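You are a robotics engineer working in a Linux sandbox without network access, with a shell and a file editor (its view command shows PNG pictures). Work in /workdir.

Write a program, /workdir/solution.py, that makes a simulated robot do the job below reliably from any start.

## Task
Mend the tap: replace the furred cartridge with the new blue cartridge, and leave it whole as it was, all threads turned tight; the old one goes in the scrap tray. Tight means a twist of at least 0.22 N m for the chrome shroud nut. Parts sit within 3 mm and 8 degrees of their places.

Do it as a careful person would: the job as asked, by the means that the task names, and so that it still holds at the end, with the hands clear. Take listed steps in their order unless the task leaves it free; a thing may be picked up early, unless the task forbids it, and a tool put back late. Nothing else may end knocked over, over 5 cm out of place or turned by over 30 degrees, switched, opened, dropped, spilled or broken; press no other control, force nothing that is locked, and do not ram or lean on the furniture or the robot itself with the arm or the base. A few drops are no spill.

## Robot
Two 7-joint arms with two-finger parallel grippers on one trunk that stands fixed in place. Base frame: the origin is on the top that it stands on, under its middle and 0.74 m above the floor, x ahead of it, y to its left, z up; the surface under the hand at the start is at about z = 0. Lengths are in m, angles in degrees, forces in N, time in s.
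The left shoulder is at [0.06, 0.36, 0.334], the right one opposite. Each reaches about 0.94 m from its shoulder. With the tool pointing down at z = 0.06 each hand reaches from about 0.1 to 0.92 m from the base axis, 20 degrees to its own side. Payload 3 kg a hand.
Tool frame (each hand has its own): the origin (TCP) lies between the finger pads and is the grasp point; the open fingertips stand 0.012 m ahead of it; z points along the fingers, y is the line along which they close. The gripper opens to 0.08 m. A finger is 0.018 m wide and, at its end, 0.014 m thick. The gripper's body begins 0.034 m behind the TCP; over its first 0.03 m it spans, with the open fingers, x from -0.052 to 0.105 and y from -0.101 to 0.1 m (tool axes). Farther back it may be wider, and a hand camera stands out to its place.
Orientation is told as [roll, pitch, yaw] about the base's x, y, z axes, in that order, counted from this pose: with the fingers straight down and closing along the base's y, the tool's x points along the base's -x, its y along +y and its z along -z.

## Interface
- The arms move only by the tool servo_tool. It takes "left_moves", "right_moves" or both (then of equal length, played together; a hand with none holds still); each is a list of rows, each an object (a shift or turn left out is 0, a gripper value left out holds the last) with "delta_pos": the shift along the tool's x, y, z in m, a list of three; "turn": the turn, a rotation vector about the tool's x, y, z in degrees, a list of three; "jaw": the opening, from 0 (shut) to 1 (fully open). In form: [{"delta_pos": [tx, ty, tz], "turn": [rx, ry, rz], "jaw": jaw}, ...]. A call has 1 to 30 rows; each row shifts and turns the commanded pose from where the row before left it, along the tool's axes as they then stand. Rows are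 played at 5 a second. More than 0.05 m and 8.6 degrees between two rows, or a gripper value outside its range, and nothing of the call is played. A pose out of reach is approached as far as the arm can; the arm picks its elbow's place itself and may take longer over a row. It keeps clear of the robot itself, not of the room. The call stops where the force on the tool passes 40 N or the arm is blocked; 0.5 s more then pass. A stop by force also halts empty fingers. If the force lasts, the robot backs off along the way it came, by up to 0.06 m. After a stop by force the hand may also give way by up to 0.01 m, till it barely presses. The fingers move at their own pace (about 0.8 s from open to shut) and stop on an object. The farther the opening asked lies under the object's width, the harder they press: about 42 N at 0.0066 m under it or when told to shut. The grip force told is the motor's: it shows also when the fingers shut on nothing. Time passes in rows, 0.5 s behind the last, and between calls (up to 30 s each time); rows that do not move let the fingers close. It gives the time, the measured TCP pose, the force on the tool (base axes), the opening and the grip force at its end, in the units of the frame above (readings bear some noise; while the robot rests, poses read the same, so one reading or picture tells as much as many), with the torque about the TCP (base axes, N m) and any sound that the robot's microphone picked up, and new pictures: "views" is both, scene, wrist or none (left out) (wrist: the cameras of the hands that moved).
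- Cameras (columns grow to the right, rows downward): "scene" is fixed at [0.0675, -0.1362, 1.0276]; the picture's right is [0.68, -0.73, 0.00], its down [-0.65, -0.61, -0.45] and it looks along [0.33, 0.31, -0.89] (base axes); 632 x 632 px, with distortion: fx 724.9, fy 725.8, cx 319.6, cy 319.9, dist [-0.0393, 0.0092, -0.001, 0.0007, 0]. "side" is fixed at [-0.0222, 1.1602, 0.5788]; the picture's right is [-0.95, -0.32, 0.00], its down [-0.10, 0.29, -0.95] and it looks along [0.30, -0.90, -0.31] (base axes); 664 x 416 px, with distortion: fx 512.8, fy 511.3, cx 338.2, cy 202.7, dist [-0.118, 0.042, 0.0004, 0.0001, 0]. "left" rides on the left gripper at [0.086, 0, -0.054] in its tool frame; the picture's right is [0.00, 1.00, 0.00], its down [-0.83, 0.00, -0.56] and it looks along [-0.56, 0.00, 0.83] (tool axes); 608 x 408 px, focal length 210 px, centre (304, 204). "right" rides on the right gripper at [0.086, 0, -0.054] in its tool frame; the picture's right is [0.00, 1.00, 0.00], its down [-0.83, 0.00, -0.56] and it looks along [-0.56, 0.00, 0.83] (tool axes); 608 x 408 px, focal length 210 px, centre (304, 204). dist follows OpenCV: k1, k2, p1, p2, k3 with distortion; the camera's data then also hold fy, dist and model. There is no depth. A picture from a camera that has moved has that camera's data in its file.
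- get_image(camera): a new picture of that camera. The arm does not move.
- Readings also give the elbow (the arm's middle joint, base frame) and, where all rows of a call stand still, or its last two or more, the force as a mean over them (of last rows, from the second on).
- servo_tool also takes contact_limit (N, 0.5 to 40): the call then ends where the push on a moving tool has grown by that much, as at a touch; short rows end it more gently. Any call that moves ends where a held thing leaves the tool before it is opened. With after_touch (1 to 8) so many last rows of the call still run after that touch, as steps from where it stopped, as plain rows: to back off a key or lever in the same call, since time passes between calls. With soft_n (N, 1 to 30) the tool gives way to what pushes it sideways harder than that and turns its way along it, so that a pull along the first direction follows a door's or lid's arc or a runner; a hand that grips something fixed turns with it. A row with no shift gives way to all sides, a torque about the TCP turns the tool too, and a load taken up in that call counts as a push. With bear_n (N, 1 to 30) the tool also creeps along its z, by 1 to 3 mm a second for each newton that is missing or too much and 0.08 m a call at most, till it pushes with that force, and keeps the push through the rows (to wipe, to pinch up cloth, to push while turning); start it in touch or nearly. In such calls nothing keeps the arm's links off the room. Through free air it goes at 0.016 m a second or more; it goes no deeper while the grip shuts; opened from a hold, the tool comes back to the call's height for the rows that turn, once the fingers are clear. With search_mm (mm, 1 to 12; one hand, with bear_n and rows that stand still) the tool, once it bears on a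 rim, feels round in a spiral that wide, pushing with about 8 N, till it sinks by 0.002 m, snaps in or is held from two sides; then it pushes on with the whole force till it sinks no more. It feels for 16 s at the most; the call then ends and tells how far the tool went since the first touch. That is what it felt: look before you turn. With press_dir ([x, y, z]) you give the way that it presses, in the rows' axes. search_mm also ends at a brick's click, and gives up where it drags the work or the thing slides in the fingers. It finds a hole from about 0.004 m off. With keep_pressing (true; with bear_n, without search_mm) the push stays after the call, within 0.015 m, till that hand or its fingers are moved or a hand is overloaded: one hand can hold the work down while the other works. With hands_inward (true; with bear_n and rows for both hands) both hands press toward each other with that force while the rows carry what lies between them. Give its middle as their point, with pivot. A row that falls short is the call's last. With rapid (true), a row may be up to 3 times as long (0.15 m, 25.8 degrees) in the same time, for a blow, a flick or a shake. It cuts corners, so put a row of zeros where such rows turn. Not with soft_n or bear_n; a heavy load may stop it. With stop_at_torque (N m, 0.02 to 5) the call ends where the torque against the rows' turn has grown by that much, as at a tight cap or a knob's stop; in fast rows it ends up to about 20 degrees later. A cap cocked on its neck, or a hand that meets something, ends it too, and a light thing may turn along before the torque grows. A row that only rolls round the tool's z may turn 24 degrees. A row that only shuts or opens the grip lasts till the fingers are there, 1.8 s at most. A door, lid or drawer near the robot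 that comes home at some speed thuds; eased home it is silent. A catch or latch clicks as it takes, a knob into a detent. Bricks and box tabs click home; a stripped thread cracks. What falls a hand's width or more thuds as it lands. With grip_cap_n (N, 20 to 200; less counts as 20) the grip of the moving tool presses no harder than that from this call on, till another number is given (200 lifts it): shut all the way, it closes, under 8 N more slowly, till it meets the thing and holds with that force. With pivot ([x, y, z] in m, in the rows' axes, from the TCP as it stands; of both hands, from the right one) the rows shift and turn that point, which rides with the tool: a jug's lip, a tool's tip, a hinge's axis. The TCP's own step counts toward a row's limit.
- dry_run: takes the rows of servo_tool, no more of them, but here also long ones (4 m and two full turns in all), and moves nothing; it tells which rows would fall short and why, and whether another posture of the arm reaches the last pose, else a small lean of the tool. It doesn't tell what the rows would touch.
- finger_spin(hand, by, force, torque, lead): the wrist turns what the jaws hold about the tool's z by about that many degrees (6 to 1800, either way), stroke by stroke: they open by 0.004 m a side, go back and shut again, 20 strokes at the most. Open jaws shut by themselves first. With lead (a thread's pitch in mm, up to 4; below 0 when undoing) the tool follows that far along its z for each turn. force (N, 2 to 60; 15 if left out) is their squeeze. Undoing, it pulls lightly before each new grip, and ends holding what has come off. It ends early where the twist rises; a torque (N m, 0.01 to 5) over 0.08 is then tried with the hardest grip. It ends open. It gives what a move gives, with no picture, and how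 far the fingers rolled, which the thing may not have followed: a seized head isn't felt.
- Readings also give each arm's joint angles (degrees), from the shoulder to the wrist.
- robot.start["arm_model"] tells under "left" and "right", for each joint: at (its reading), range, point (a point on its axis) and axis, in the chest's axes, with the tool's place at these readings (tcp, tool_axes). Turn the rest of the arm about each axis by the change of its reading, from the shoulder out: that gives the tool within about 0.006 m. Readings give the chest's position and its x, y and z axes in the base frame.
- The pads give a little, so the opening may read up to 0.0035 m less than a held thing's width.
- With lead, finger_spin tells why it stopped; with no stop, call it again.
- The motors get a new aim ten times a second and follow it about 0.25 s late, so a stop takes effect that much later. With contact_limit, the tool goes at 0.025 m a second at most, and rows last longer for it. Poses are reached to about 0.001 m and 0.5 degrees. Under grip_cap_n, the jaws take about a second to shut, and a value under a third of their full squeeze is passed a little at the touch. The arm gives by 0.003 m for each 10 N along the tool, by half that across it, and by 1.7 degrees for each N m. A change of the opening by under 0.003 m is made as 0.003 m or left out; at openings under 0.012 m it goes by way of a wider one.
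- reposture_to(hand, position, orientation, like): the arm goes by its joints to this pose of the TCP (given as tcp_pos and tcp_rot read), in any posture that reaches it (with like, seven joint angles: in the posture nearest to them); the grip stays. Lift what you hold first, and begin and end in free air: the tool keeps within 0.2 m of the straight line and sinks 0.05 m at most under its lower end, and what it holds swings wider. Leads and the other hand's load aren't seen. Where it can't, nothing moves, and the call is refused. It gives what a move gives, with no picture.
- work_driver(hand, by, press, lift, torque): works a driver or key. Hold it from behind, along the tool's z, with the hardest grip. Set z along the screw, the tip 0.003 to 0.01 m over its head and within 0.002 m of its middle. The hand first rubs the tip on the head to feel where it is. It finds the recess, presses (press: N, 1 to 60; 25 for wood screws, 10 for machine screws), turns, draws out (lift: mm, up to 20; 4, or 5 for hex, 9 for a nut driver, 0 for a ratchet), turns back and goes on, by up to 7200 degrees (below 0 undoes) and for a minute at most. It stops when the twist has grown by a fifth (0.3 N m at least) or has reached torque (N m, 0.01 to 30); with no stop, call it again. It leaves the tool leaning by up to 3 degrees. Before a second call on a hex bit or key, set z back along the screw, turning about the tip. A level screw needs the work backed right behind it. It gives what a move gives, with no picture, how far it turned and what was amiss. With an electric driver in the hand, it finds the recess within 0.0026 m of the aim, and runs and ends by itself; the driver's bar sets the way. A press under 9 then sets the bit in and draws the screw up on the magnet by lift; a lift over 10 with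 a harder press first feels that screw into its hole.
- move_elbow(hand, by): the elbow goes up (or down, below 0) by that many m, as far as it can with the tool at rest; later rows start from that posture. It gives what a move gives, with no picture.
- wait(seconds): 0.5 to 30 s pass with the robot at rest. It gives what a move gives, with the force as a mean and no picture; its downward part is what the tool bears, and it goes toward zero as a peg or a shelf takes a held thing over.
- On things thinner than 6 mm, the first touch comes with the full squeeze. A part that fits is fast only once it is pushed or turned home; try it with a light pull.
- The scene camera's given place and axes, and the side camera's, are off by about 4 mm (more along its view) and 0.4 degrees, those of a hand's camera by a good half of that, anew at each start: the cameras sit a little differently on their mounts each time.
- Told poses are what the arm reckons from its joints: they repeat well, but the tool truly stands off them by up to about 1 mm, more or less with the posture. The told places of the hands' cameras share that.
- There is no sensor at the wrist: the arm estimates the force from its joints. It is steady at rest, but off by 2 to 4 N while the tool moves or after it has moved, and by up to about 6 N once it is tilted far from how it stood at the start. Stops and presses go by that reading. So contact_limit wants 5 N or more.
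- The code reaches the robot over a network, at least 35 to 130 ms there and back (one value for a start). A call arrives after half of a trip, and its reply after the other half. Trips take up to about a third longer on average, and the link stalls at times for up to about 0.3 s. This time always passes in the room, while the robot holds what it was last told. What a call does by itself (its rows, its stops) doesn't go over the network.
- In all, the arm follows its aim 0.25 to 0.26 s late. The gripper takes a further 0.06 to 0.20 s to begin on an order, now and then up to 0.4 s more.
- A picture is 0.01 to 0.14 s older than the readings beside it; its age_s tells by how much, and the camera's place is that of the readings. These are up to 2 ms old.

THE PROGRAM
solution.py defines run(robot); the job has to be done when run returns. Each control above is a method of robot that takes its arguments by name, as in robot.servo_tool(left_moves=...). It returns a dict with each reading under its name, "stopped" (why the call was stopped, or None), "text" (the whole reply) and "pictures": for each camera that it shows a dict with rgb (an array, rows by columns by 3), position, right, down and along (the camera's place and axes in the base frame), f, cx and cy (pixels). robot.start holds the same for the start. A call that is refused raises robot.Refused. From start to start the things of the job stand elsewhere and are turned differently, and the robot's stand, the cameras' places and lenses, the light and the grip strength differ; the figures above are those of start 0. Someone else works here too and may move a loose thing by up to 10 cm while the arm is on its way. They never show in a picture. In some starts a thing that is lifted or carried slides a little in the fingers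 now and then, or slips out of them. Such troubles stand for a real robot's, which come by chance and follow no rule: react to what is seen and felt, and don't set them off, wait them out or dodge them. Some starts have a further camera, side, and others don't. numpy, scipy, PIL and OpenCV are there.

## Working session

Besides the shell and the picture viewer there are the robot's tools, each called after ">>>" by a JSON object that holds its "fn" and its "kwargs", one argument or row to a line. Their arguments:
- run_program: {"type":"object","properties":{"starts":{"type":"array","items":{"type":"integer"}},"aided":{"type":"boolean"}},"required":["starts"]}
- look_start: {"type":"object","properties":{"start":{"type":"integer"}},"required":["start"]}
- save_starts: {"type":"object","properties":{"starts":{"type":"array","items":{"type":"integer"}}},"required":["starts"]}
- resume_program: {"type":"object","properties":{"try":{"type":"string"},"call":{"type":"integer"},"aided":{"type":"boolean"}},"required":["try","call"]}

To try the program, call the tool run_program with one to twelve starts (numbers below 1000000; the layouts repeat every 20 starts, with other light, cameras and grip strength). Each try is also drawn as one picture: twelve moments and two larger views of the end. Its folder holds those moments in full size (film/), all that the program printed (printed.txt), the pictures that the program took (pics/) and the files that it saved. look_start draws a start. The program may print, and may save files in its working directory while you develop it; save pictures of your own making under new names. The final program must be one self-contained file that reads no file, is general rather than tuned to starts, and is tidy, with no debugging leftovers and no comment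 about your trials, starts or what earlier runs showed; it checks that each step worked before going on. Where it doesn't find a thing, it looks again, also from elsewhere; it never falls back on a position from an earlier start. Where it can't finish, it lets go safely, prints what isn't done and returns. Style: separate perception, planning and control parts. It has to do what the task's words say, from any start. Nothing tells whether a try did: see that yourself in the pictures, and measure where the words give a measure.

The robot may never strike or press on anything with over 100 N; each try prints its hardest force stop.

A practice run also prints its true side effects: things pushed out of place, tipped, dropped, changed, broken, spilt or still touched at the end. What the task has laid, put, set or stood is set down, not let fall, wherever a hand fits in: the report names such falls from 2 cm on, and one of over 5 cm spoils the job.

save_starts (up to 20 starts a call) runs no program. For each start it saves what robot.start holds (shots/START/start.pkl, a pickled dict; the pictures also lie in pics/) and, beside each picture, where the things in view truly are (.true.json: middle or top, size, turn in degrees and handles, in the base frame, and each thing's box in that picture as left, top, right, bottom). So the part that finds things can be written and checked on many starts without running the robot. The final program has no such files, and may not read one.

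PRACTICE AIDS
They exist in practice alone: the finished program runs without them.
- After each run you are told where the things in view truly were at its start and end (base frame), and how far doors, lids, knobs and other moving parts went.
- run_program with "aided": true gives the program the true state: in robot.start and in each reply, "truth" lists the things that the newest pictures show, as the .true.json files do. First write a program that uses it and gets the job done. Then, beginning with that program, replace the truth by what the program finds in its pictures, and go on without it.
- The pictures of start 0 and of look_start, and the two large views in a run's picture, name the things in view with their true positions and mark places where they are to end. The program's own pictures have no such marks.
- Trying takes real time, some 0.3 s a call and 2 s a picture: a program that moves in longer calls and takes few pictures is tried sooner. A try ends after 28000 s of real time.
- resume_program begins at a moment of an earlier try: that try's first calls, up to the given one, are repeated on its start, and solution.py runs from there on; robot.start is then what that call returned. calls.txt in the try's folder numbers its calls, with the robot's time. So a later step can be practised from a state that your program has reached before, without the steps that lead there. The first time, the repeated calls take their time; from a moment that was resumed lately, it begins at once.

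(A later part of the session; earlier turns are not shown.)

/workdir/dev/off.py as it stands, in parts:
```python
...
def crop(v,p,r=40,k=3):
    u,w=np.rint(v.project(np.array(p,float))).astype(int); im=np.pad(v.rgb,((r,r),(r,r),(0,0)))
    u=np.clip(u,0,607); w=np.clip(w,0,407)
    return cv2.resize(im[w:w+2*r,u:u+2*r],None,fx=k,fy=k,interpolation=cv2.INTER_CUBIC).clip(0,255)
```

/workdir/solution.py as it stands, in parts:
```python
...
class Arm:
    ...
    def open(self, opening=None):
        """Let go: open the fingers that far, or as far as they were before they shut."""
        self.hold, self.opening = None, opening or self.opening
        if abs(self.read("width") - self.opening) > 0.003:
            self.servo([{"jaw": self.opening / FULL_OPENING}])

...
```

>>> {"fn": "run_program", "kwargs": {
  "starts": [232,233,234,235,236,237,238,239,240,241]
}}

```text
start 232: the program ran to its end; ended at 761 s after 424 calls; force stops 0; side effects: none; picture: runs/062_start232/film.png
truly, at the start (base frame, m): blue cartridge middle [0.171, 0.087, 0.014], turned -94.0 degrees; chrome shroud nut middle [0.385, -0.03, 0.104], turned -90.0 degrees; white tap head middle [0.385, -0.03, 0.137], turned -90.0 degrees; scrap top [0.382, 0.155, 0.016], turned -13.0 degrees; pillar tap leaflet middle [0.605, 0.09, 0.133], turned -90.0 degrees; pillar tap body middle [0.357, -0.03, 0.057], turned -90.0 degrees; yellow t-shirt middle [0.437, -0.295, 0.022], its own corners (two of the hem, then the upper outer ends) [[0.386, -0.318, 0.003], [0.441, -0.289, 0.002], [0.469, -0.357, 0.001], [0.393, -0.18, 0.002]], the middle of its top edge [0.482, -0.26, 0.002], 22% lying open; scrap tray middle [0.382, 0.155, 0.023], turned -13.0 degrees; tap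 parts board middle [0.355, 0.065, 0.006], turned -90.0 degrees
truly, at the end (base frame, m): blue cartridge middle [0.385, -0.03, 0.108], turned -138.0 degrees; chrome shroud nut middle [0.385, -0.03, 0.104], turned -2.0 degrees; white tap head middle [0.385, -0.03, 0.137], turned -89.0 degrees; furred cartridge middle [0.382, 0.156, 0.046], turned -77.0 degrees; scrap top [0.382, 0.155, 0.016], turned -13.0 degrees; scrap tray middle [0.382, 0.155, 0.023], turned -13.0 degrees; tap parts board middle [0.355, 0.065, 0.006], turned -90.0 degrees; pillar tap body middle [0.357, -0.03, 0.057], turned -90.0 degrees; pillar tap leaflet middle [0.605, 0.09, 0.133], turned -90.0 degrees
Trying again: the blue cartridge isn't where it was.
The shroud nut took a twist of 0.86 N m.
The tap is mended.

start 233: the program ran to its end; ended at 623 s after 341 calls; force stops 0; side effects: none; picture: runs/062_start233/film.png
truly, at the start (base frame, m): blue cartridge middle [0.238, 0.058, 0.042], turned -165.0 degrees; chrome shroud nut middle [0.385, -0.03, 0.104], turned -90.0 degrees; white tap head middle [0.385, -0.03, 0.137], turned -90.0 degrees; scrap top [0.415, 0.175, 0.016], turned -90.0 degrees; pillar tap leaflet middle [0.613, 0.069, 0.133], turned -89.0 degrees; yellow t-shirt middle [0.437, -0.295, 0.022], its own corners (two of the hem, then the upper outer ends) [[0.387, -0.318, 0.003], [0.441, -0.289, 0.002], [0.469, -0.357, 0.001], [0.393, -0.18, 0.002]], the middle of its top edge [0.482, -0.26, 0.002], 22% lying open; scrap tray middle [0.415, 0.175, 0.023], turned -90.0 degrees; pillar tap body middle [0.357, -0.03, 0.057], turned -90.0 degrees; radiator bleed knob middle [0.788, 0.31, -0.08], turned to -0.0 degrees (shut 0.0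, open 180.0)
truly, at the end (base frame, m): blue cartridge middle [0.385, -0.029, 0.108], turned 170.0 degrees; chrome shroud nut middle [0.386, -0.029, 0.104], turned 54.0 degrees; white tap head middle [0.385, -0.029, 0.137], turned -91.0 degrees; furred cartridge middle [0.416, 0.176, 0.046], turned -79.0 degrees; scrap top [0.415, 0.176, 0.016], turned -90.0 degrees; scrap tray middle [0.415, 0.176, 0.023], turned -90.0 degrees; tap parts board middle [0.355, 0.066, 0.006], turned -90.0 degrees; pillar tap leaflet middle [0.613, 0.069, 0.133], turned -89.0 degrees; pillar tap body middle [0.358, -0.029, 0.057], turned -90.0 degrees
truly, parts that move: radiator bleed knob turns from 0 (shut) to 180 (open) degrees: -0 at the start, -0 to -0 on the way, -0 at the end
The shroud nut took a twist of 1.16 N m.
The tap is mended.

start 234: the program ran to its end; ended at 608 s after 334 calls; force stops 0; side effects: none; picture: runs/062_start234/film.png
truly, at the start (base frame, m): blue cartridge middle [0.258, 0.231, 0.042], turned -99.0 degrees; chrome shroud nut middle [0.385, 0.12, 0.104], turned -90.0 degrees; white tap head middle [0.385, 0.12, 0.137], turned -90.0 degrees; scrap top [0.415, 0.325, 0.016], turned -90.0 degrees; pillar tap leaflet middle [0.61, 0.195, 0.133], turned -93.0 degrees; pillar tap body middle [0.357, 0.12, 0.057], turned -90.0 degrees; scrap tray middle [0.415, 0.325, 0.023], turned -90.0 degrees; yellow t-shirt middle [0.437, -0.145, 0.022], its own corners (two of the hem, then the upper outer ends) [[0.387, -0.168, 0.003], [0.441, -0.139, 0.002], [0.469, -0.207, 0.001], [0.393, -0.03, 0.002]], the middle of its top edge [0.482, -0.11, 0.002], 22% lying open
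truly, at the end (base frame, m): blue cartridge middle [0.385, 0.119, 0.108], turned -116.0 degrees; chrome shroud nut middle [0.385, 0.119, 0.104], turned 159.0 degrees; white tap head middle [0.385, 0.119, 0.137], turned -90.0 degrees; furred cartridge middle [0.405, 0.315, 0.046], turned -84.0 degrees; scrap top [0.415, 0.325, 0.016], turned -90.0 degrees; scrap tray middle [0.415, 0.325, 0.023], turned -90.0 degrees; tap parts board middle [0.355, 0.215, 0.006], turned -90.0 degrees; pillar tap body middle [0.357, 0.119, 0.057], turned -90.0 degrees; pillar tap leaflet middle [0.61, 0.195, 0.133], turned -93.0 degrees
The shroud nut took a twist of 0.84 N m.
The tap is mended.

start 235: the program ran to its end; ended at 660 s after 359 calls; force stops 0; side effects: none; picture: runs/062_start235/film.png
truly, at the start (base frame, m): blue cartridge middle [0.24, 0.274, 0.042], turned 103.0 degrees; chrome shroud nut middle [0.385, 0.07, 0.104], turned -90.0 degrees; white tap head middle [0.385, 0.07, 0.137], turned -90.0 degrees; scrap top [0.354, 0.233, 0.016], turned 103.0 degrees; pillar tap leaflet middle [0.605, 0.19, 0.133], turned -90.0 degrees; pillar tap body middle [0.357, 0.07, 0.057], turned -90.0 degrees; yellow t-shirt middle [0.437, -0.195, 0.022], its own corners (two of the hem, then the upper outer ends) [[0.387, -0.218, 0.003], [0.441, -0.189, 0.002], [0.469, -0.257, 0.001], [0.393, -0.08, 0.002]], the middle of its top edge [0.482, -0.16, 0.002], 22% lying open; scrap tray middle [0.354, 0.233, 0.023], turned 103.0 degrees
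truly, at the end (base frame, m): blue cartridge middle [0.387, 0.072, 0.108], turned 97.0 degrees; chrome shroud nut middle [0.386, 0.071, 0.104], turned 30.0 degrees; white tap head middle [0.386, 0.071, 0.137], turned -90.0 degrees; furred cartridge middle [0.353, 0.234, 0.046], turned -79.0 degrees; scrap top [0.354, 0.234, 0.016], turned 103.0 degrees; scrap tray middle [0.354, 0.234, 0.023], turned 103.0 degrees; tap parts board middle [0.355, 0.166, 0.006], turned -90.0 degrees; pillar tap body middle [0.358, 0.071, 0.057], turned -90.0 degrees; pillar tap leaflet middle [0.605, 0.19, 0.133], turned -90.0 degrees
The shroud nut took a twist of 1.06 N m.
The tap is mended.

start 236: the program ran to its end; ended at 693 s after 373 calls; force stops 0; side effects: none; picture: runs/062_start236/film.png
truly, at the start (base frame, m): blue cartridge middle [0.24, 0.168, 0.042], turned -143.0 degrees; chrome shroud nut middle [0.385, 0.12, 0.104], turned -90.0 degrees; white tap head middle [0.385, 0.12, 0.137], turned -90.0 degrees; scrap top [0.38, 0.292, 0.016], turned -85.0 degrees; scrap tray middle [0.38, 0.292, 0.023], turned -85.0 degrees; pillar tap leaflet middle [0.608, 0.213, 0.133], turned -88.0 degrees; tap parts board middle [0.355, 0.215, 0.006], turned -90.0 degrees; yellow t-shirt middle [0.437, -0.145, 0.022], its own corners (two of the hem, then the upper outer ends) [[0.387, -0.168, 0.003], [0.441, -0.139, 0.002], [0.469, -0.207, 0.001], [0.393, -0.03, 0.002]], the middle of its top edge [0.482, -0.11, 0.002], 22% lying open; pillar tap body middle [0.357, 0.12, 0.057], turned -90.0 degrees
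truly, at the end (base frame, m): blue cartridge middle [0.386, 0.12, 0.108], turned -158.0 degrees; chrome shroud nut middle [0.385, 0.12, 0.104], turned -25.0 degrees; white tap head middle [0.386, 0.12, 0.137], turned -89.0 degrees; furred cartridge middle [0.381, 0.292, 0.046], turned -82.0 degrees; scrap top [0.38, 0.292, 0.016], turned -85.0 degrees; scrap tray middle [0.38, 0.292, 0.023], turned -85.0 degrees; tap parts board middle [0.355, 0.215, 0.006], turned -90.0 degrees; pillar tap body middle [0.358, 0.12, 0.057], turned -90.0 degrees; pillar tap leaflet middle [0.608, 0.213, 0.133], turned -88.0 degrees
The shroud nut took a twist of 1.14 N m.
Trying again: the head isn't where it was.
The tap is mended.

start 237: the program ran to its end; ended at 718 s after 408 calls; force stops 0; side effects: none; picture: runs/062_start237/film.png
truly, at the start (base frame, m): blue cartridge middle [0.285, 0.075, 0.042], turned -4.0 degrees; chrome shroud nut middle [0.385, -0.03, 0.104], turned -90.0 degrees; white tap head middle [0.385, -0.03, 0.137], turned -90.0 degrees; scrap top [0.415, 0.175, 0.016], turned -90.0 degrees; yellow t-shirt middle [0.437, -0.295, 0.022], its own corners (two of the hem, then the upper outer ends) [[0.386, -0.318, 0.003], [0.441, -0.289, 0.002], [0.469, -0.357, 0.001], [0.393, -0.18, 0.002]], the middle of its top edge [0.482, -0.26, 0.002], 22% lying open; pillar tap body middle [0.357, -0.03, 0.057], turned -90.0 degrees; pillar tap leaflet middle [0.605, 0.09, 0.133], turned -90.0 degrees; folded green t-shirt middle [0.435, -0.56, 0.031], turned -89.0 degrees
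truly, at the end (base frame, m): blue cartridge middle [0.386, -0.03, 0.108], turned -21.0 degrees; chrome shroud nut middle [0.386, -0.03, 0.104], turned 57.0 degrees; white tap head middle [0.386, -0.03, 0.137], turned -89.0 degrees; furred cartridge middle [0.416, 0.176, 0.046], turned -79.0 degrees; scrap top [0.415, 0.175, 0.016], turned -90.0 degrees; scrap tray middle [0.415, 0.175, 0.023], turned -90.0 degrees; tap parts board middle [0.355, 0.065, 0.006], turned -90.0 degrees; pillar tap leaflet middle [0.605, 0.09, 0.133], turned -90.0 degrees; pillar tap body middle [0.358, -0.03, 0.057], turned -90.0 degrees
The shroud nut took a twist of 0.93 N m.
Trying again: the head isn't where it was.
The tap is mended.

start 238: the program ran to its end; ended at 887 s after 594 calls; force stops 0; side effects: none; picture: runs/062_start238/film.png
truly, at the start (base frame, m): blue cartridge middle [0.186, 0.09, 0.014], turned -87.0 degrees; chrome shroud nut middle [0.385, -0.03, 0.104], turned -90.0 degrees; white tap head middle [0.385, -0.03, 0.137], turned -90.0 degrees; scrap top [0.393, 0.141, 0.016], turned -138.0 degrees; pillar tap leaflet middle [0.613, 0.099, 0.133], turned -92.0 degrees; yellow t-shirt middle [0.437, -0.295, 0.022], its own corners (two of the hem, then the upper outer ends) [[0.386, -0.318, 0.003], [0.441, -0.289, 0.002], [0.469, -0.357, 0.001], [0.393, -0.18, 0.002]], the middle of its top edge [0.482, -0.26, 0.002], 22% lying open; pillar tap body middle [0.357, -0.03, 0.057], turned -90.0 degrees; scrap tray middle [0.393, 0.141, 0.023], turned -138.0 degrees; tap parts board middle [0.355, 0.065, 0.006], turned -90.0 degrees
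truly, at the end (base frame, m): blue cartridge middle [0.385, -0.03, 0.108], turned 34.0 degrees; chrome shroud nut middle [0.384, -0.03, 0.104], turned 30.0 degrees; white tap head middle [0.384, -0.03, 0.137], turned -90.0 degrees; furred cartridge middle [0.393, 0.141, 0.046], turned -79.0 degrees; scrap top [0.393, 0.141, 0.016], turned -138.0 degrees; scrap tray middle [0.393, 0.141, 0.023], turned -138.0 degrees; tap parts board middle [0.355, 0.065, 0.006], turned -90.0 degrees; pillar tap body middle [0.356, -0.03, 0.057], turned -90.0 degrees; pillar tap leaflet middle [0.613, 0.099, 0.133], turned -92.0 degrees
The shroud nut took a twist of 0.77 N m.
The tap is mended.

start 239: the program ran to its end; ended at 788 s after 425 calls; force stops 0; side effects: none; picture: runs/062_start239/film.png
truly, at the start (base frame, m): blue cartridge middle [0.182, 0.223, 0.042], turned -3.0 degrees; chrome shroud nut middle [0.335, 0.12, 0.104], turned -90.0 degrees; white tap head middle [0.335, 0.12, 0.137], turned -90.0 degrees; scrap top [0.365, 0.325, 0.016], turned -90.0 degrees; pillar tap leaflet middle [0.563, 0.234, 0.133], turned -87.0 degrees; scrap tray middle [0.365, 0.325, 0.023], turned -90.0 degrees; east sash window middle [0.965, 0.1, 0.552], slid to 0.0 (shut 0.0, open 0.45); pillar tap body middle [0.307, 0.12, 0.057], turned -90.0 degrees; yellow t-shirt middle [0.387, -0.145, 0.022], its own corners (two of the hem, then the upper outer ends) [[0.336, -0.168, 0.003], [0.391, -0.139, 0.002], [0.419, -0.207, 0.001], [0.343, -0.03, 0.002]], the middle of its top edge [0.432, -0.11, 0.002], 22% lying open; tap parts board middle [0.305, 0.215, 0.006], turned -90.0 degrees
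truly, at the end (base frame, m): blue cartridge middle [0.336, 0.12, 0.108], turned -45.0 degrees; chrome shroud nut middle [0.336, 0.12, 0.104], turned 100.0 degrees; white tap head middle [0.336, 0.12, 0.137], turned -96.0 degrees; furred cartridge middle [0.366, 0.325, 0.046], turned -84.0 degrees; scrap top [0.365, 0.325, 0.016], turned -90.0 degrees; scrap tray middle [0.365, 0.325, 0.023], turned -90.0 degrees; tap parts board middle [0.305, 0.215, 0.006], turned -90.0 degrees; pillar tap leaflet middle [0.563, 0.234, 0.133], turned -87.0 degrees; pillar tap body middle [0.308, 0.12, 0.057], turned -90.0 degrees
truly, parts that move: east sash window slides from 0 (shut) to 450 (open) mm: 0 at the start, 0 to 0 on the way, 0 at the end
Trying again: the shroud nut isn't where it was.
The shroud nut took a twist of 0.94 N m.
The tap is mended.

start 240: the program ran to its end; ended at 961 s after 542 calls; force stops 0; side effects: none; picture: runs/062_start240/film.png
truly, at the start (base frame, m): blue cartridge middle [0.259, 0.135, 0.042], turned -175.0 degrees; chrome shroud nut middle [0.385, -0.03, 0.104], turned -90.0 degrees; white tap head middle [0.385, -0.03, 0.137], turned -90.0 degrees; scrap top [0.403, 0.132, 0.016], turned 150.0 degrees; pillar tap leaflet middle [0.613, 0.029, 0.133], turned -92.0 degrees; yellow t-shirt middle [0.437, -0.295, 0.022], its own corners (two of the hem, then the upper outer ends) [[0.386, -0.318, 0.003], [0.441, -0.289, 0.002], [0.469, -0.357, 0.001], [0.393, -0.18, 0.002]], the middle of its top edge [0.482, -0.26, 0.002], 22% lying open
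truly, at the end (base frame, m): blue cartridge middle [0.386, -0.03, 0.108], turned 165.0 degrees; chrome shroud nut middle [0.385, -0.03, 0.104], turned 148.0 degrees; white tap head middle [0.385, -0.03, 0.137], turned -91.0 degrees; furred cartridge middle [0.402, 0.132, 0.046], turned -81.0 degrees; scrap top [0.403, 0.132, 0.016], turned 150.0 degrees; scrap tray middle [0.403, 0.132, 0.023], turned 150.0 degrees; tap parts board middle [0.355, 0.065, 0.006], turned -90.0 degrees; pillar tap body middle [0.358, -0.03, 0.057], turned -90.0 degrees; pillar tap leaflet middle [0.613, 0.029, 0.133], turned -92.0 degrees
truly, parts that move: east sash window slides from 0 (shut) to 450 (open) mm: 0 at the start, 0 to 0 on the way, 0 at the end; radiator bleed knob turns from 0 (shut) to 180 (open) degrees: -0 at the start, -0 to -0 on the way, -0 at the end
Trying again: the furred cartridge slipped out of the fingers.
Trying again: the blue cartridge slipped out of the fingers.
Trying again: the shroud nut isn't where it was.
Trying again: the shroud nut slipped out of the fingers.
Trying again: the shroud nut slipped out of the fingers.
The shroud nut took a twist of 1.03 N m.
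The tap is mended.

start 241: the program ran to its end; ended at 643 s after 336 calls; force stops 0; side effects: none; picture: runs/062_start241/film.png
truly, at the start (base frame, m): blue cartridge middle [0.305, 0.202, 0.042], turned -149.0 degrees; chrome shroud nut middle [0.385, -0.03, 0.104], turned -90.0 degrees; white tap head middle [0.385, -0.03, 0.137], turned -90.0 degrees; scrap top [0.415, 0.175, 0.016], turned -90.0 degrees; yellow t-shirt middle [0.437, -0.295, 0.022], its own corners (two of the hem, then the upper outer ends) [[0.387, -0.318, 0.003], [0.441, -0.289, 0.002], [0.469, -0.357, 0.001], [0.393, -0.18, 0.002]], the middle of its top edge [0.482, -0.26, 0.002], 22% lying open; pillar tap body middle [0.357, -0.03, 0.057], turned -90.0 degrees; pillar tap leaflet middle [0.614, 0.073, 0.133], turned -91.0 degrees; scrap tray middle [0.415, 0.175, 0.023], turned -90.0 degrees; tap parts board middle [0.355, 0.065, 0.006], turned -90.0 degrees
truly, at the end (base frame, m): blue cartridge middle [0.386, -0.029, 0.108], turned -170.0 degrees; chrome shroud nut middle [0.386, -0.029, 0.104], turned -4.0 degrees; white tap head middle [0.386, -0.029, 0.137], turned -90.0 degrees; furred cartridge middle [0.416, 0.176, 0.046], turned -79.0 degrees; scrap top [0.415, 0.175, 0.016], turned -90.0 degrees; scrap tray middle [0.415, 0.175, 0.023], turned -90.0 degrees; pillar tap leaflet middle [0.614, 0.073, 0.133], turned -91.0 degrees; tap parts board middle [0.355, 0.065, 0.006], turned -90.0 degrees; pillar tap body middle [0.358, -0.029, 0.057], turned -90.0 degrees
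truly, parts that move: radiator bleed knob turns from 0 (shut) to 180 (open) degrees: -0 at the start, -0 to -0 on the way, -0 at the end
The shroud nut took a twist of 1.15 N m.
The tap is mended.
```

```bash
cd /workdir; cmp solution.py runs/062_start241/solution.py && echo "solution.py is the one that ran"; cat > dev/ends.py <<'E'
# ends.py run: the hand camera's large end view of every try, in one sheet
import sys,glob
from PIL import Image, ImageDraw
F=sorted(glob.glob(f'/workdir/runs/{sys.argv[1]}_*/film.png'))
S=Image.new('RGB',(4*400,((len(F)+3)//4)*250))
for i,f in enumerate(F):
    im=Image.open(f).convert('RGB').crop((640,600,1280,1000)).resize((400,250))
    ImageDraw.Draw(im).text((18,236),f.split('/')[-2],fill=(255,0,0))
    S.paste(im,(i%4*400,i//4*250))
S.save('/workdir/v/ends_'+sys.argv[1]+'.png')
E
python3 dev/ends.py 062; ls v/ends_062.png
```

```text
solution.py is the one that ran
v/ends_062.png
```

View /workdir/v/ends_062.png

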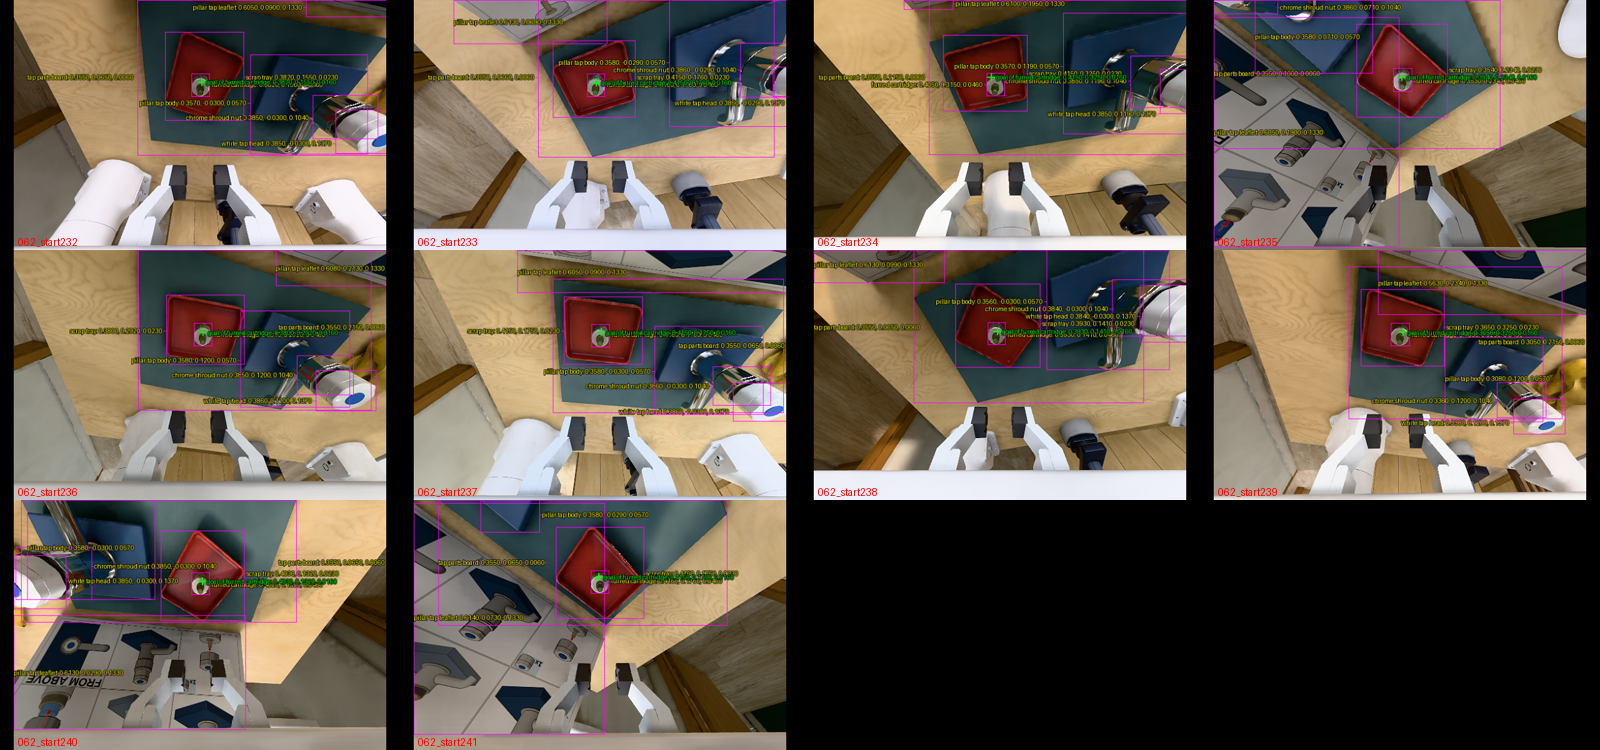

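```bash
cd /workdir; ls; ls dev/keep; md5sum solution.py dev/keep/*; wc -l solution.py; grep -n "truth\|open(\|pickle" solution.py | head
```

```text
dev
pics
runs
shots
solution.py
start0
v
p0_head.py
p1_perception.py
p2_planning.py
p3_control.py
416d0fd8119ae832c6f4de4f775e2e1e  solution.py
37225f46c4d3f61c7d33658d9ef8f9d0  dev/keep/p0_head.py
f97c5c68a5fda8ee271ced73d6bcb7a3  dev/keep/p1_perception.py
2d0700f824e82e7de0986d540c1f6aa5  dev/keep/p2_planning.py
329294acbef97fa0506875cae9dde734  dev/keep/p3_control.py
1644 solution.py
1055:    def open(self, opening=None):
1296:        arm.open(hold.opening)
1311:        arm.open(hold.opening)
1320:            arm.open()
1335:        arm.open()
1364:        arm.open(RAKE_OPENING)
1421:        arm.open()
1455:        arm.open()
1463:        arm.open(0.02)
1552:        arm.open(NUT_HOLD.opening)
```

>>> {"fn": "run_program", "kwargs": {
  "starts": [242,243,244,245,246,247,248,249,250,251]
}}

```text
start 242: the program ran to its end; ended at 637 s after 341 calls; force stops 0; side effects: none; picture: runs/063_start242/film.png
truly, at the start (base frame, m): blue cartridge middle [0.236, 0.041, 0.042], turned 125.0 degrees; chrome shroud nut middle [0.385, -0.03, 0.104], turned -90.0 degrees; white tap head middle [0.385, -0.03, 0.137], turned -90.0 degrees; scrap top [0.358, 0.155, 0.016], turned 70.0 degrees; pillar tap leaflet middle [0.614, 0.086, 0.133], turned -91.0 degrees; yellow t-shirt middle [0.437, -0.295, 0.022], its own corners (two of the hem, then the upper outer ends) [[0.387, -0.318, 0.003], [0.441, -0.289, 0.002], [0.469, -0.357, 0.001], [0.393, -0.18, 0.002]], the middle of its top edge [0.482, -0.26, 0.002], 22% lying open; scrap tray middle [0.358, 0.155, 0.023], turned 70.0 degrees
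truly, at the end (base frame, m): blue cartridge middle [0.385, -0.029, 0.108], turned 104.0 degrees; chrome shroud nut middle [0.385, -0.03, 0.104], turned -5.0 degrees; white tap head middle [0.385, -0.03, 0.137], turned -90.0 degrees; furred cartridge middle [0.358, 0.155, 0.046], turned -76.0 degrees; scrap top [0.358, 0.155, 0.016], turned 70.0 degrees; scrap tray middle [0.358, 0.155, 0.023], turned 70.0 degrees; tap parts board middle [0.355, 0.065, 0.006], turned -90.0 degrees; pillar tap body middle [0.357, -0.03, 0.057], turned -90.0 degrees; pillar tap leaflet middle [0.614, 0.086, 0.133], turned -91.0 degrees
The shroud nut took a twist of 1.18 N m.
The tap is mended.

start 243: the program ran to its end; ended at 676 s after 340 calls; force stops 0; side effects: none; picture: runs/063_start243/film.png
truly, at the start (base frame, m): blue cartridge middle [0.234, 0.164, 0.042], turned 159.0 degrees; chrome shroud nut middle [0.385, -0.03, 0.104], turned -90.0 degrees; white tap head middle [0.385, -0.03, 0.137], turned -90.0 degrees; scrap top [0.415, 0.175, 0.016], turned -90.0 degrees; scrap tray middle [0.415, 0.175, 0.023], turned -90.0 degrees; pillar tap leaflet middle [0.608, 0.023, 0.133], turned -88.0 degrees; yellow t-shirt middle [0.437, -0.295, 0.022], its own corners (two of the hem, then the upper outer ends) [[0.387, -0.318, 0.003], [0.441, -0.289, 0.002], [0.469, -0.357, 0.001], [0.393, -0.18, 0.002]], the middle of its top edge [0.482, -0.26, 0.002], 22% lying open; tap parts board middle [0.355, 0.065, 0.006], turned -90.0 degrees
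truly, at the end (base frame, m): blue cartridge middle [0.386, -0.029, 0.108], turned 133.0 degrees; chrome shroud nut middle [0.386, -0.029, 0.104], turned 84.0 degrees; white tap head middle [0.386, -0.029, 0.137], turned -90.0 degrees; furred cartridge middle [0.417, 0.176, 0.046], turned -87.0 degrees; scrap top [0.415, 0.176, 0.016], turned -90.0 degrees; scrap tray middle [0.415, 0.176, 0.023], turned -90.0 degrees; tap parts board middle [0.355, 0.066, 0.006], turned -90.0 degrees; pillar tap leaflet middle [0.608, 0.023, 0.133], turned -88.0 degrees; pillar tap body middle [0.358, -0.029, 0.057], turned -90.0 degrees
The shroud nut took a twist of 1.28 N m.
The tap is mended.

start 244: the program ran to its end; ended at 637 s after 334 calls; force stops 0; side effects: none; picture: runs/063_start244/film.png
truly, at the start (base frame, m): blue cartridge middle [0.255, 0.096, 0.042], turned 136.0 degrees; chrome shroud nut middle [0.385, -0.03, 0.104], turned -90.0 degrees; white tap head middle [0.385, -0.03, 0.137], turned -90.0 degrees; scrap top [0.343, 0.193, 0.016], turned -168.0 degrees; pillar tap leaflet middle [0.613, 0.124, 0.133], turned -90.0 degrees; pillar tap body middle [0.357, -0.03, 0.057], turned -90.0 degrees; yellow t-shirt middle [0.437, -0.295, 0.022], its own corners (two of the hem, then the upper outer ends) [[0.386, -0.318, 0.003], [0.441, -0.289, 0.002], [0.469, -0.357, 0.001], [0.393, -0.18, 0.002]], the middle of its top edge [0.482, -0.26, 0.002], 22% lying open; scrap tray middle [0.343, 0.193, 0.023], turned -168.0 degrees; tap parts board middle [0.355, 0.065, 0.006], turned -90.0 degrees
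truly, at the end (base frame, m): blue cartridge middle [0.386, -0.029, 0.108], turned 115.0 degrees; chrome shroud nut middle [0.386, -0.03, 0.104], turned -1.0 degrees; white tap head middle [0.386, -0.03, 0.137], turned -89.0 degrees; furred cartridge middle [0.343, 0.194, 0.046], turned -72.0 degrees; scrap top [0.343, 0.193, 0.016], turned -168.0 degrees; scrap tray middle [0.343, 0.193, 0.023], turned -168.0 degrees; tap parts board middle [0.355, 0.065, 0.006], turned -90.0 degrees; pillar tap leaflet middle [0.613, 0.124, 0.133], turned -90.0 degrees; pillar tap body middle [0.358, -0.03, 0.057], turned -90.0 degrees
The shroud nut took a twist of 0.74 N m.
The tap is mended.

start 245: the program ran to its end; ended at 778 s after 424 calls; force stops 0; side effects: none; picture: runs/063_start245/film.png
truly, at the start (base frame, m): blue cartridge middle [0.231, 0.11, 0.042], turned -49.0 degrees; chrome shroud nut middle [0.385, -0.03, 0.104], turned -90.0 degrees; white tap head middle [0.385, -0.03, 0.137], turned -90.0 degrees; scrap top [0.415, 0.175, 0.016], turned -90.0 degrees; pillar tap leaflet middle [0.609, 0.112, 0.133], turned -91.0 degrees; scrap tray middle [0.415, 0.175, 0.023], turned -90.0 degrees; pillar tap body middle [0.357, -0.03, 0.057], turned -90.0 degrees; yellow t-shirt middle [0.437, -0.295, 0.022], its own corners (two of the hem, then the upper outer ends) [[0.386, -0.318, 0.003], [0.441, -0.289, 0.002], [0.469, -0.357, 0.001], [0.393, -0.18, 0.002]], the middle of its top edge [0.482, -0.26, 0.002], 22% lying open
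truly, at the end (base frame, m): blue cartridge middle [0.385, -0.029, 0.108], turned -92.0 degrees; chrome shroud nut middle [0.385, -0.03, 0.104], turned 27.0 degrees; white tap head middle [0.385, -0.03, 0.137], turned -96.0 degrees; furred cartridge middle [0.415, 0.174, 0.046], turned -79.0 degrees; scrap top [0.415, 0.175, 0.016], turned -90.0 degrees; scrap tray middle [0.415, 0.175, 0.023], turned -90.0 degrees; tap parts board middle [0.355, 0.065, 0.006], turned -90.0 degrees; pillar tap leaflet middle [0.609, 0.112, 0.133], turned -91.0 degrees; pillar tap body middle [0.357, -0.03, 0.057], turned -90.0 degrees
Trying again: the blue cartridge slipped out of the fingers.
The shroud nut took a twist of 0.87 N m.
The tap is mended.

start 246: the program ran to its end; ended at 696 s after 381 calls; force stops 0; side effects: none; picture: runs/063_start246/film.png
truly, at the start (base frame, m): blue cartridge middle [0.291, 0.144, 0.042], turned -144.0 degrees; chrome shroud nut middle [0.385, -0.03, 0.104], turned -90.0 degrees; white tap head middle [0.385, -0.03, 0.137], turned -90.0 degrees; scrap top [0.4, 0.131, 0.016], turned -98.0 degrees; pillar tap leaflet middle [0.608, 0.105, 0.133], turned -92.0 degrees; scrap tray middle [0.4, 0.131, 0.023], turned -98.0 degrees; tap parts board middle [0.355, 0.065, 0.006], turned -90.0 degrees; yellow t-shirt middle [0.437, -0.295, 0.022], its own corners (two of the hem, then the upper outer ends) [[0.386, -0.318, 0.003], [0.441, -0.289, 0.002], [0.469, -0.357, 0.001], [0.393, -0.18, 0.002]], the middle of its top edge [0.482, -0.26, 0.002], 22% lying open; pillar tap body middle [0.357, -0.03, 0.057], turned -90.0 degrees
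truly, at the end (base frame, m): blue cartridge middle [0.385, -0.03, 0.108], turned -164.0 degrees; chrome shroud nut middle [0.385, -0.03, 0.104], turned 28.0 degrees; white tap head middle [0.385, -0.03, 0.137], turned -89.0 degrees; furred cartridge middle [0.401, 0.132, 0.046], turned -80.0 degrees; scrap top [0.4, 0.131, 0.016], turned -98.0 degrees; scrap tray middle [0.4, 0.131, 0.023], turned -98.0 degrees; tap parts board middle [0.355, 0.065, 0.006], turned -90.0 degrees; pillar tap body middle [0.357, -0.03, 0.057], turned -90.0 degrees; pillar tap leaflet middle [0.608, 0.105, 0.133], turned -92.0 degrees
Trying again: the shroud nut slipped out of the fingers.
The shroud nut took a twist of 0.79 N m.
The tap is mended.

start 247: the program ran to its end; ended at 683 s after 352 calls; force stops 0; side effects: none; picture: runs/063_start247/film.png
truly, at the start (base frame, m): blue cartridge middle [0.227, 0.162, 0.042], turned 89.0 degrees; chrome shroud nut middle [0.385, -0.03, 0.104], turned -90.0 degrees; white tap head middle [0.385, -0.03, 0.137], turned -90.0 degrees; scrap top [0.415, 0.175, 0.016], turned -90.0 degrees; pillar tap leaflet middle [0.6, 0.11, 0.133], turned -89.0 degrees; east sash window middle [1.015, -0.05, 0.552], slid to 0.0 (shut 0.0, open 0.45); scrap tray middle [0.415, 0.175, 0.023], turned -90.0 degrees
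truly, at the end (base frame, m): blue cartridge middle [0.385, -0.03, 0.108], turned 62.0 degrees; chrome shroud nut middle [0.385, -0.03, 0.104], turned -1.0 degrees; white tap head middle [0.385, -0.03, 0.137], turned -90.0 degrees; furred cartridge middle [0.415, 0.175, 0.046], turned -79.0 degrees; scrap top [0.415, 0.175, 0.016], turned -90.0 degrees; scrap tray middle [0.415, 0.175, 0.023], turned -90.0 degrees; tap parts board middle [0.355, 0.065, 0.006], turned -90.0 degrees; pillar tap leaflet middle [0.6, 0.11, 0.133], turned -89.0 degrees; pillar tap body middle [0.357, -0.03, 0.057], turned -90.0 degrees
truly, parts that move: east sash window slides from 0 (shut) to 450 (open) mm: 0 at the start, 0 to 0 on the way, 0 at the end
The shroud nut took a twist of 0.88 N m.
The tap is mended.

start 248: the program ran to its end; ended at 615 s after 337 calls; force stops 0; side effects: none; picture: runs/063_start248/film.png
truly, at the start (base frame, m): blue cartridge middle [0.267, 0.383, 0.042], turned -9.0 degrees; chrome shroud nut middle [0.385, 0.17, 0.104], turned -90.0 degrees; white tap head middle [0.385, 0.17, 0.137], turned -90.0 degrees; scrap top [0.415, 0.375, 0.016], turned -90.0 degrees; scrap tray middle [0.415, 0.375, 0.023], turned -90.0 degrees; pillar tap leaflet middle [0.608, 0.277, 0.133], turned -87.0 degrees; yellow t-shirt middle [0.437, -0.095, 0.022], its own corners (two of the hem, then the upper outer ends) [[0.386, -0.118, 0.003], [0.441, -0.089, 0.002], [0.469, -0.157, 0.001], [0.393, 0.02, 0.002]], the middle of its top edge [0.482, -0.06, 0.002], 22% lying open; tap parts board middle [0.355, 0.265, 0.006], turned -90.0 degrees; pillar tap body middle [0.357, 0.17, 0.057], turned -90.0 degrees
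truly, at the end (base frame, m): blue cartridge middle [0.385, 0.171, 0.108], turned -25.0 degrees; chrome shroud nut middle [0.385, 0.17, 0.104], turned 8.0 degrees; white tap head middle [0.385, 0.17, 0.137], turned -92.0 degrees; furred cartridge middle [0.396, 0.345, 0.046], turned -84.0 degrees; scrap top [0.415, 0.375, 0.016], turned -90.0 degrees; scrap tray middle [0.415, 0.375, 0.023], turned -90.0 degrees; tap parts board middle [0.355, 0.265, 0.006], turned -90.0 degrees; pillar tap leaflet middle [0.608, 0.277, 0.133], turned -87.0 degrees; pillar tap body middle [0.358, 0.171, 0.057], turned -90.0 degrees
The shroud nut took a twist of 1.23 N m.
The tap is mended.

start 249: the program ran to its end; ended at 930 s after 501 calls; force stops 0; side effects: none; picture: runs/063_start249/film.png
truly, at the start (base frame, m): blue cartridge middle [0.233, 0.045, 0.042], turned 122.0 degrees; chrome shroud nut middle [0.385, -0.03, 0.104], turned -90.0 degrees; white tap head middle [0.385, -0.03, 0.137], turned -90.0 degrees; scrap top [0.391, 0.134, 0.016], turned -142.0 degrees; pillar tap leaflet middle [0.614, 0.095, 0.133], turned -88.0 degrees; yellow t-shirt middle [0.437, -0.295, 0.022], its own corners (two of the hem, then the upper outer ends) [[0.386, -0.318, 0.003], [0.441, -0.289, 0.002], [0.469, -0.357, 0.001], [0.393, -0.18, 0.002]], the middle of its top edge [0.482, -0.26, 0.002], 22% lying open; pillar tap body middle [0.357, -0.03, 0.057], turned -90.0 degrees; scrap tray middle [0.391, 0.134, 0.023], turned -142.0 degrees
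truly, at the end (base frame, m): blue cartridge middle [0.385, -0.03, 0.108], turned 21.0 degrees; chrome shroud nut middle [0.385, -0.03, 0.104], turned -2.0 degrees; white tap head middle [0.385, -0.03, 0.137], turned -89.0 degrees; furred cartridge middle [0.391, 0.134, 0.046], turned -79.0 degrees; scrap top [0.391, 0.134, 0.016], turned -142.0 degrees; scrap tray middle [0.391, 0.134, 0.023], turned -142.0 degrees; tap parts board middle [0.355, 0.065, 0.006], turned -90.0 degrees; pillar tap leaflet middle [0.614, 0.095, 0.133], turned -88.0 degrees; pillar tap body middle [0.357, -0.03, 0.057], turned -90.0 degrees
Trying again: the shroud nut slipped out of the fingers.
Trying again: the blue cartridge slipped out of the fingers.
Trying again: the shroud nut isn't where it was.
The shroud nut took a twist of 0.82 N m.
The tap is mended.

start 250: the program ran to its end; ended at 656 s after 361 calls; force stops 0; side effects: none; picture: runs/063_start250/film.png
truly, at the start (base frame, m): blue cartridge middle [0.222, 0.321, 0.042], turned -162.0 degrees; chrome shroud nut middle [0.335, 0.17, 0.104], turned -90.0 degrees; white tap head middle [0.335, 0.17, 0.137], turned -90.0 degrees; scrap top [0.365, 0.375, 0.016], turned -90.0 degrees; yellow t-shirt middle [0.387, -0.095, 0.022], its own corners (two of the hem, then the upper outer ends) [[0.337, -0.118, 0.003], [0.391, -0.089, 0.002], [0.419, -0.157, 0.001], [0.343, 0.02, 0.002]], the middle of its top edge [0.432, -0.06, 0.002], 22% lying open; pillar tap leaflet middle [0.554, 0.272, 0.133], turned -91.0 degrees; pillar tap body middle [0.307, 0.17, 0.057], turned -90.0 degrees; scrap tray middle [0.365, 0.375, 0.023], turned -90.0 degrees; tap parts board middle [0.305, 0.265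, 0.006], turned -90.0 degrees
truly, at the end (base frame, m): blue cartridge middle [0.336, 0.17, 0.108], turned -174.0 degrees; chrome shroud nut middle [0.335, 0.17, 0.104], turned -13.0 degrees; white tap head middle [0.335, 0.17, 0.137], turned -90.0 degrees; furred cartridge middle [0.345, 0.345, 0.046], turned -85.0 degrees; scrap top [0.365, 0.375, 0.016], turned -90.0 degrees; scrap tray middle [0.365, 0.375, 0.023], turned -90.0 degrees; tap parts board middle [0.305, 0.265, 0.006], turned -90.0 degrees; pillar tap leaflet middle [0.554, 0.272, 0.133], turned -91.0 degrees; pillar tap body middle [0.307, 0.17, 0.057], turned -90.0 degrees
The shroud nut took a twist of 0.79 N m.
The tap is mended.

start 251: the program ran to its end; ended at 1435 s after 862 calls; force stops 0; side effects: none; picture: runs/063_start251/film.png
truly, at the start (base frame, m): blue cartridge middle [0.173, 0.065, 0.014], turned -91.0 degrees; chrome shroud nut middle [0.385, -0.03, 0.104], turned -90.0 degrees; white tap head middle [0.385, -0.03, 0.137], turned -90.0 degrees; scrap top [0.351, 0.149, 0.016], turned -178.0 degrees; pillar tap leaflet middle [0.604, 0.076, 0.133], turned -90.0 degrees; yellow t-shirt middle [0.437, -0.295, 0.022], its own corners (two of the hem, then the upper outer ends) [[0.386, -0.318, 0.003], [0.441, -0.289, 0.002], [0.469, -0.357, 0.001], [0.393, -0.18, 0.002]], the middle of its top edge [0.482, -0.26, 0.002], 22% lying open; pillar tap body middle [0.357, -0.03, 0.057], turned -90.0 degrees
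truly, at the end (base frame, m): blue cartridge middle [0.385, -0.03, 0.108], turned -157.0 degrees; chrome shroud nut middle [0.385, -0.03, 0.104], turned -4.0 degrees; white tap head middle [0.385, -0.03, 0.137], turned -89.0 degrees; furred cartridge middle [0.351, 0.149, 0.046], turned -75.0 degrees; scrap top [0.351, 0.149, 0.016], turned -178.0 degrees; scrap tray middle [0.351, 0.149, 0.023], turned -178.0 degrees; tap parts board middle [0.355, 0.065, 0.006], turned -90.0 degrees; pillar tap body middle [0.357, -0.03, 0.057], turned -90.0 degrees; pillar tap leaflet middle [0.604, 0.076, 0.133], turned -90.0 degrees
Trying again: the fingers met something on their way to the blue cartridge.
Trying again: the fingers met something on their way to the blue cartridge.
Trying again: the fingers met something on their way to the blue cartridge.
Trying again: the fingers met something on their way to the blue cartridge.
Trying again: the fingers met something on their way to the blue cartridge.
Trying again: the fingers met something on their way to the blue cartridge.
Trying again: the fingers met something on their way to the blue cartridge.
Trying again: the fingers met something on their way to the blue cartridge.
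Trying again: the fingers met something on their way to the blue cartridge.
Trying again: the blue cartridge slipped out of the fingers.
The shroud nut took a twist of 1.04 N m.
The tap is mended.
```

```bash
cd /workdir; python3 dev/ends.py 063; ls runs/063_start251 runs/063_start251/film; ls runs/063_start251/pics | wc -l; cat runs/063_start251/printed.txt; head -5 runs/063_start251/calls.txt
```

```text
runs/063_start251:
calls.txt
film
film.png
pics
printed.txt
solution.py

runs/063_start251/film:
00_0s.png
01_54s.png
02_91s.png
03_149s.png
04_214s.png
05_337s.png
06_476s.png
07_697s.png
08_825s.png
09_1024s.png
10_1194s.png
11_1435s.png
294
Trying again: the fingers met something on their way to the blue cartridge.
Trying again: the fingers met something on their way to the blue cartridge.
Trying again: the fingers met something on their way to the blue cartridge.
Trying again: the fingers met something on their way to the blue cartridge.
Trying again: the fingers met something on their way to the blue cartridge.
Trying again: the fingers met something on their way to the blue cartridge.
Trying again: the fingers met something on their way to the blue cartridge.
Trying again: the fingers met something on their way to the blue cartridge.
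Trying again: the fingers met something on their way to the blue cartridge.
Trying again: the blue cartridge slipped out of the fingers.
The shroud nut took a twist of 1.04 N m.
The tap is mended.
1 1.6 s servo_tool
2 6.8 s servo_tool
3 8.7 s reposture_to
4 8.9 s dry_run
5 13.1 s servo_tool
```

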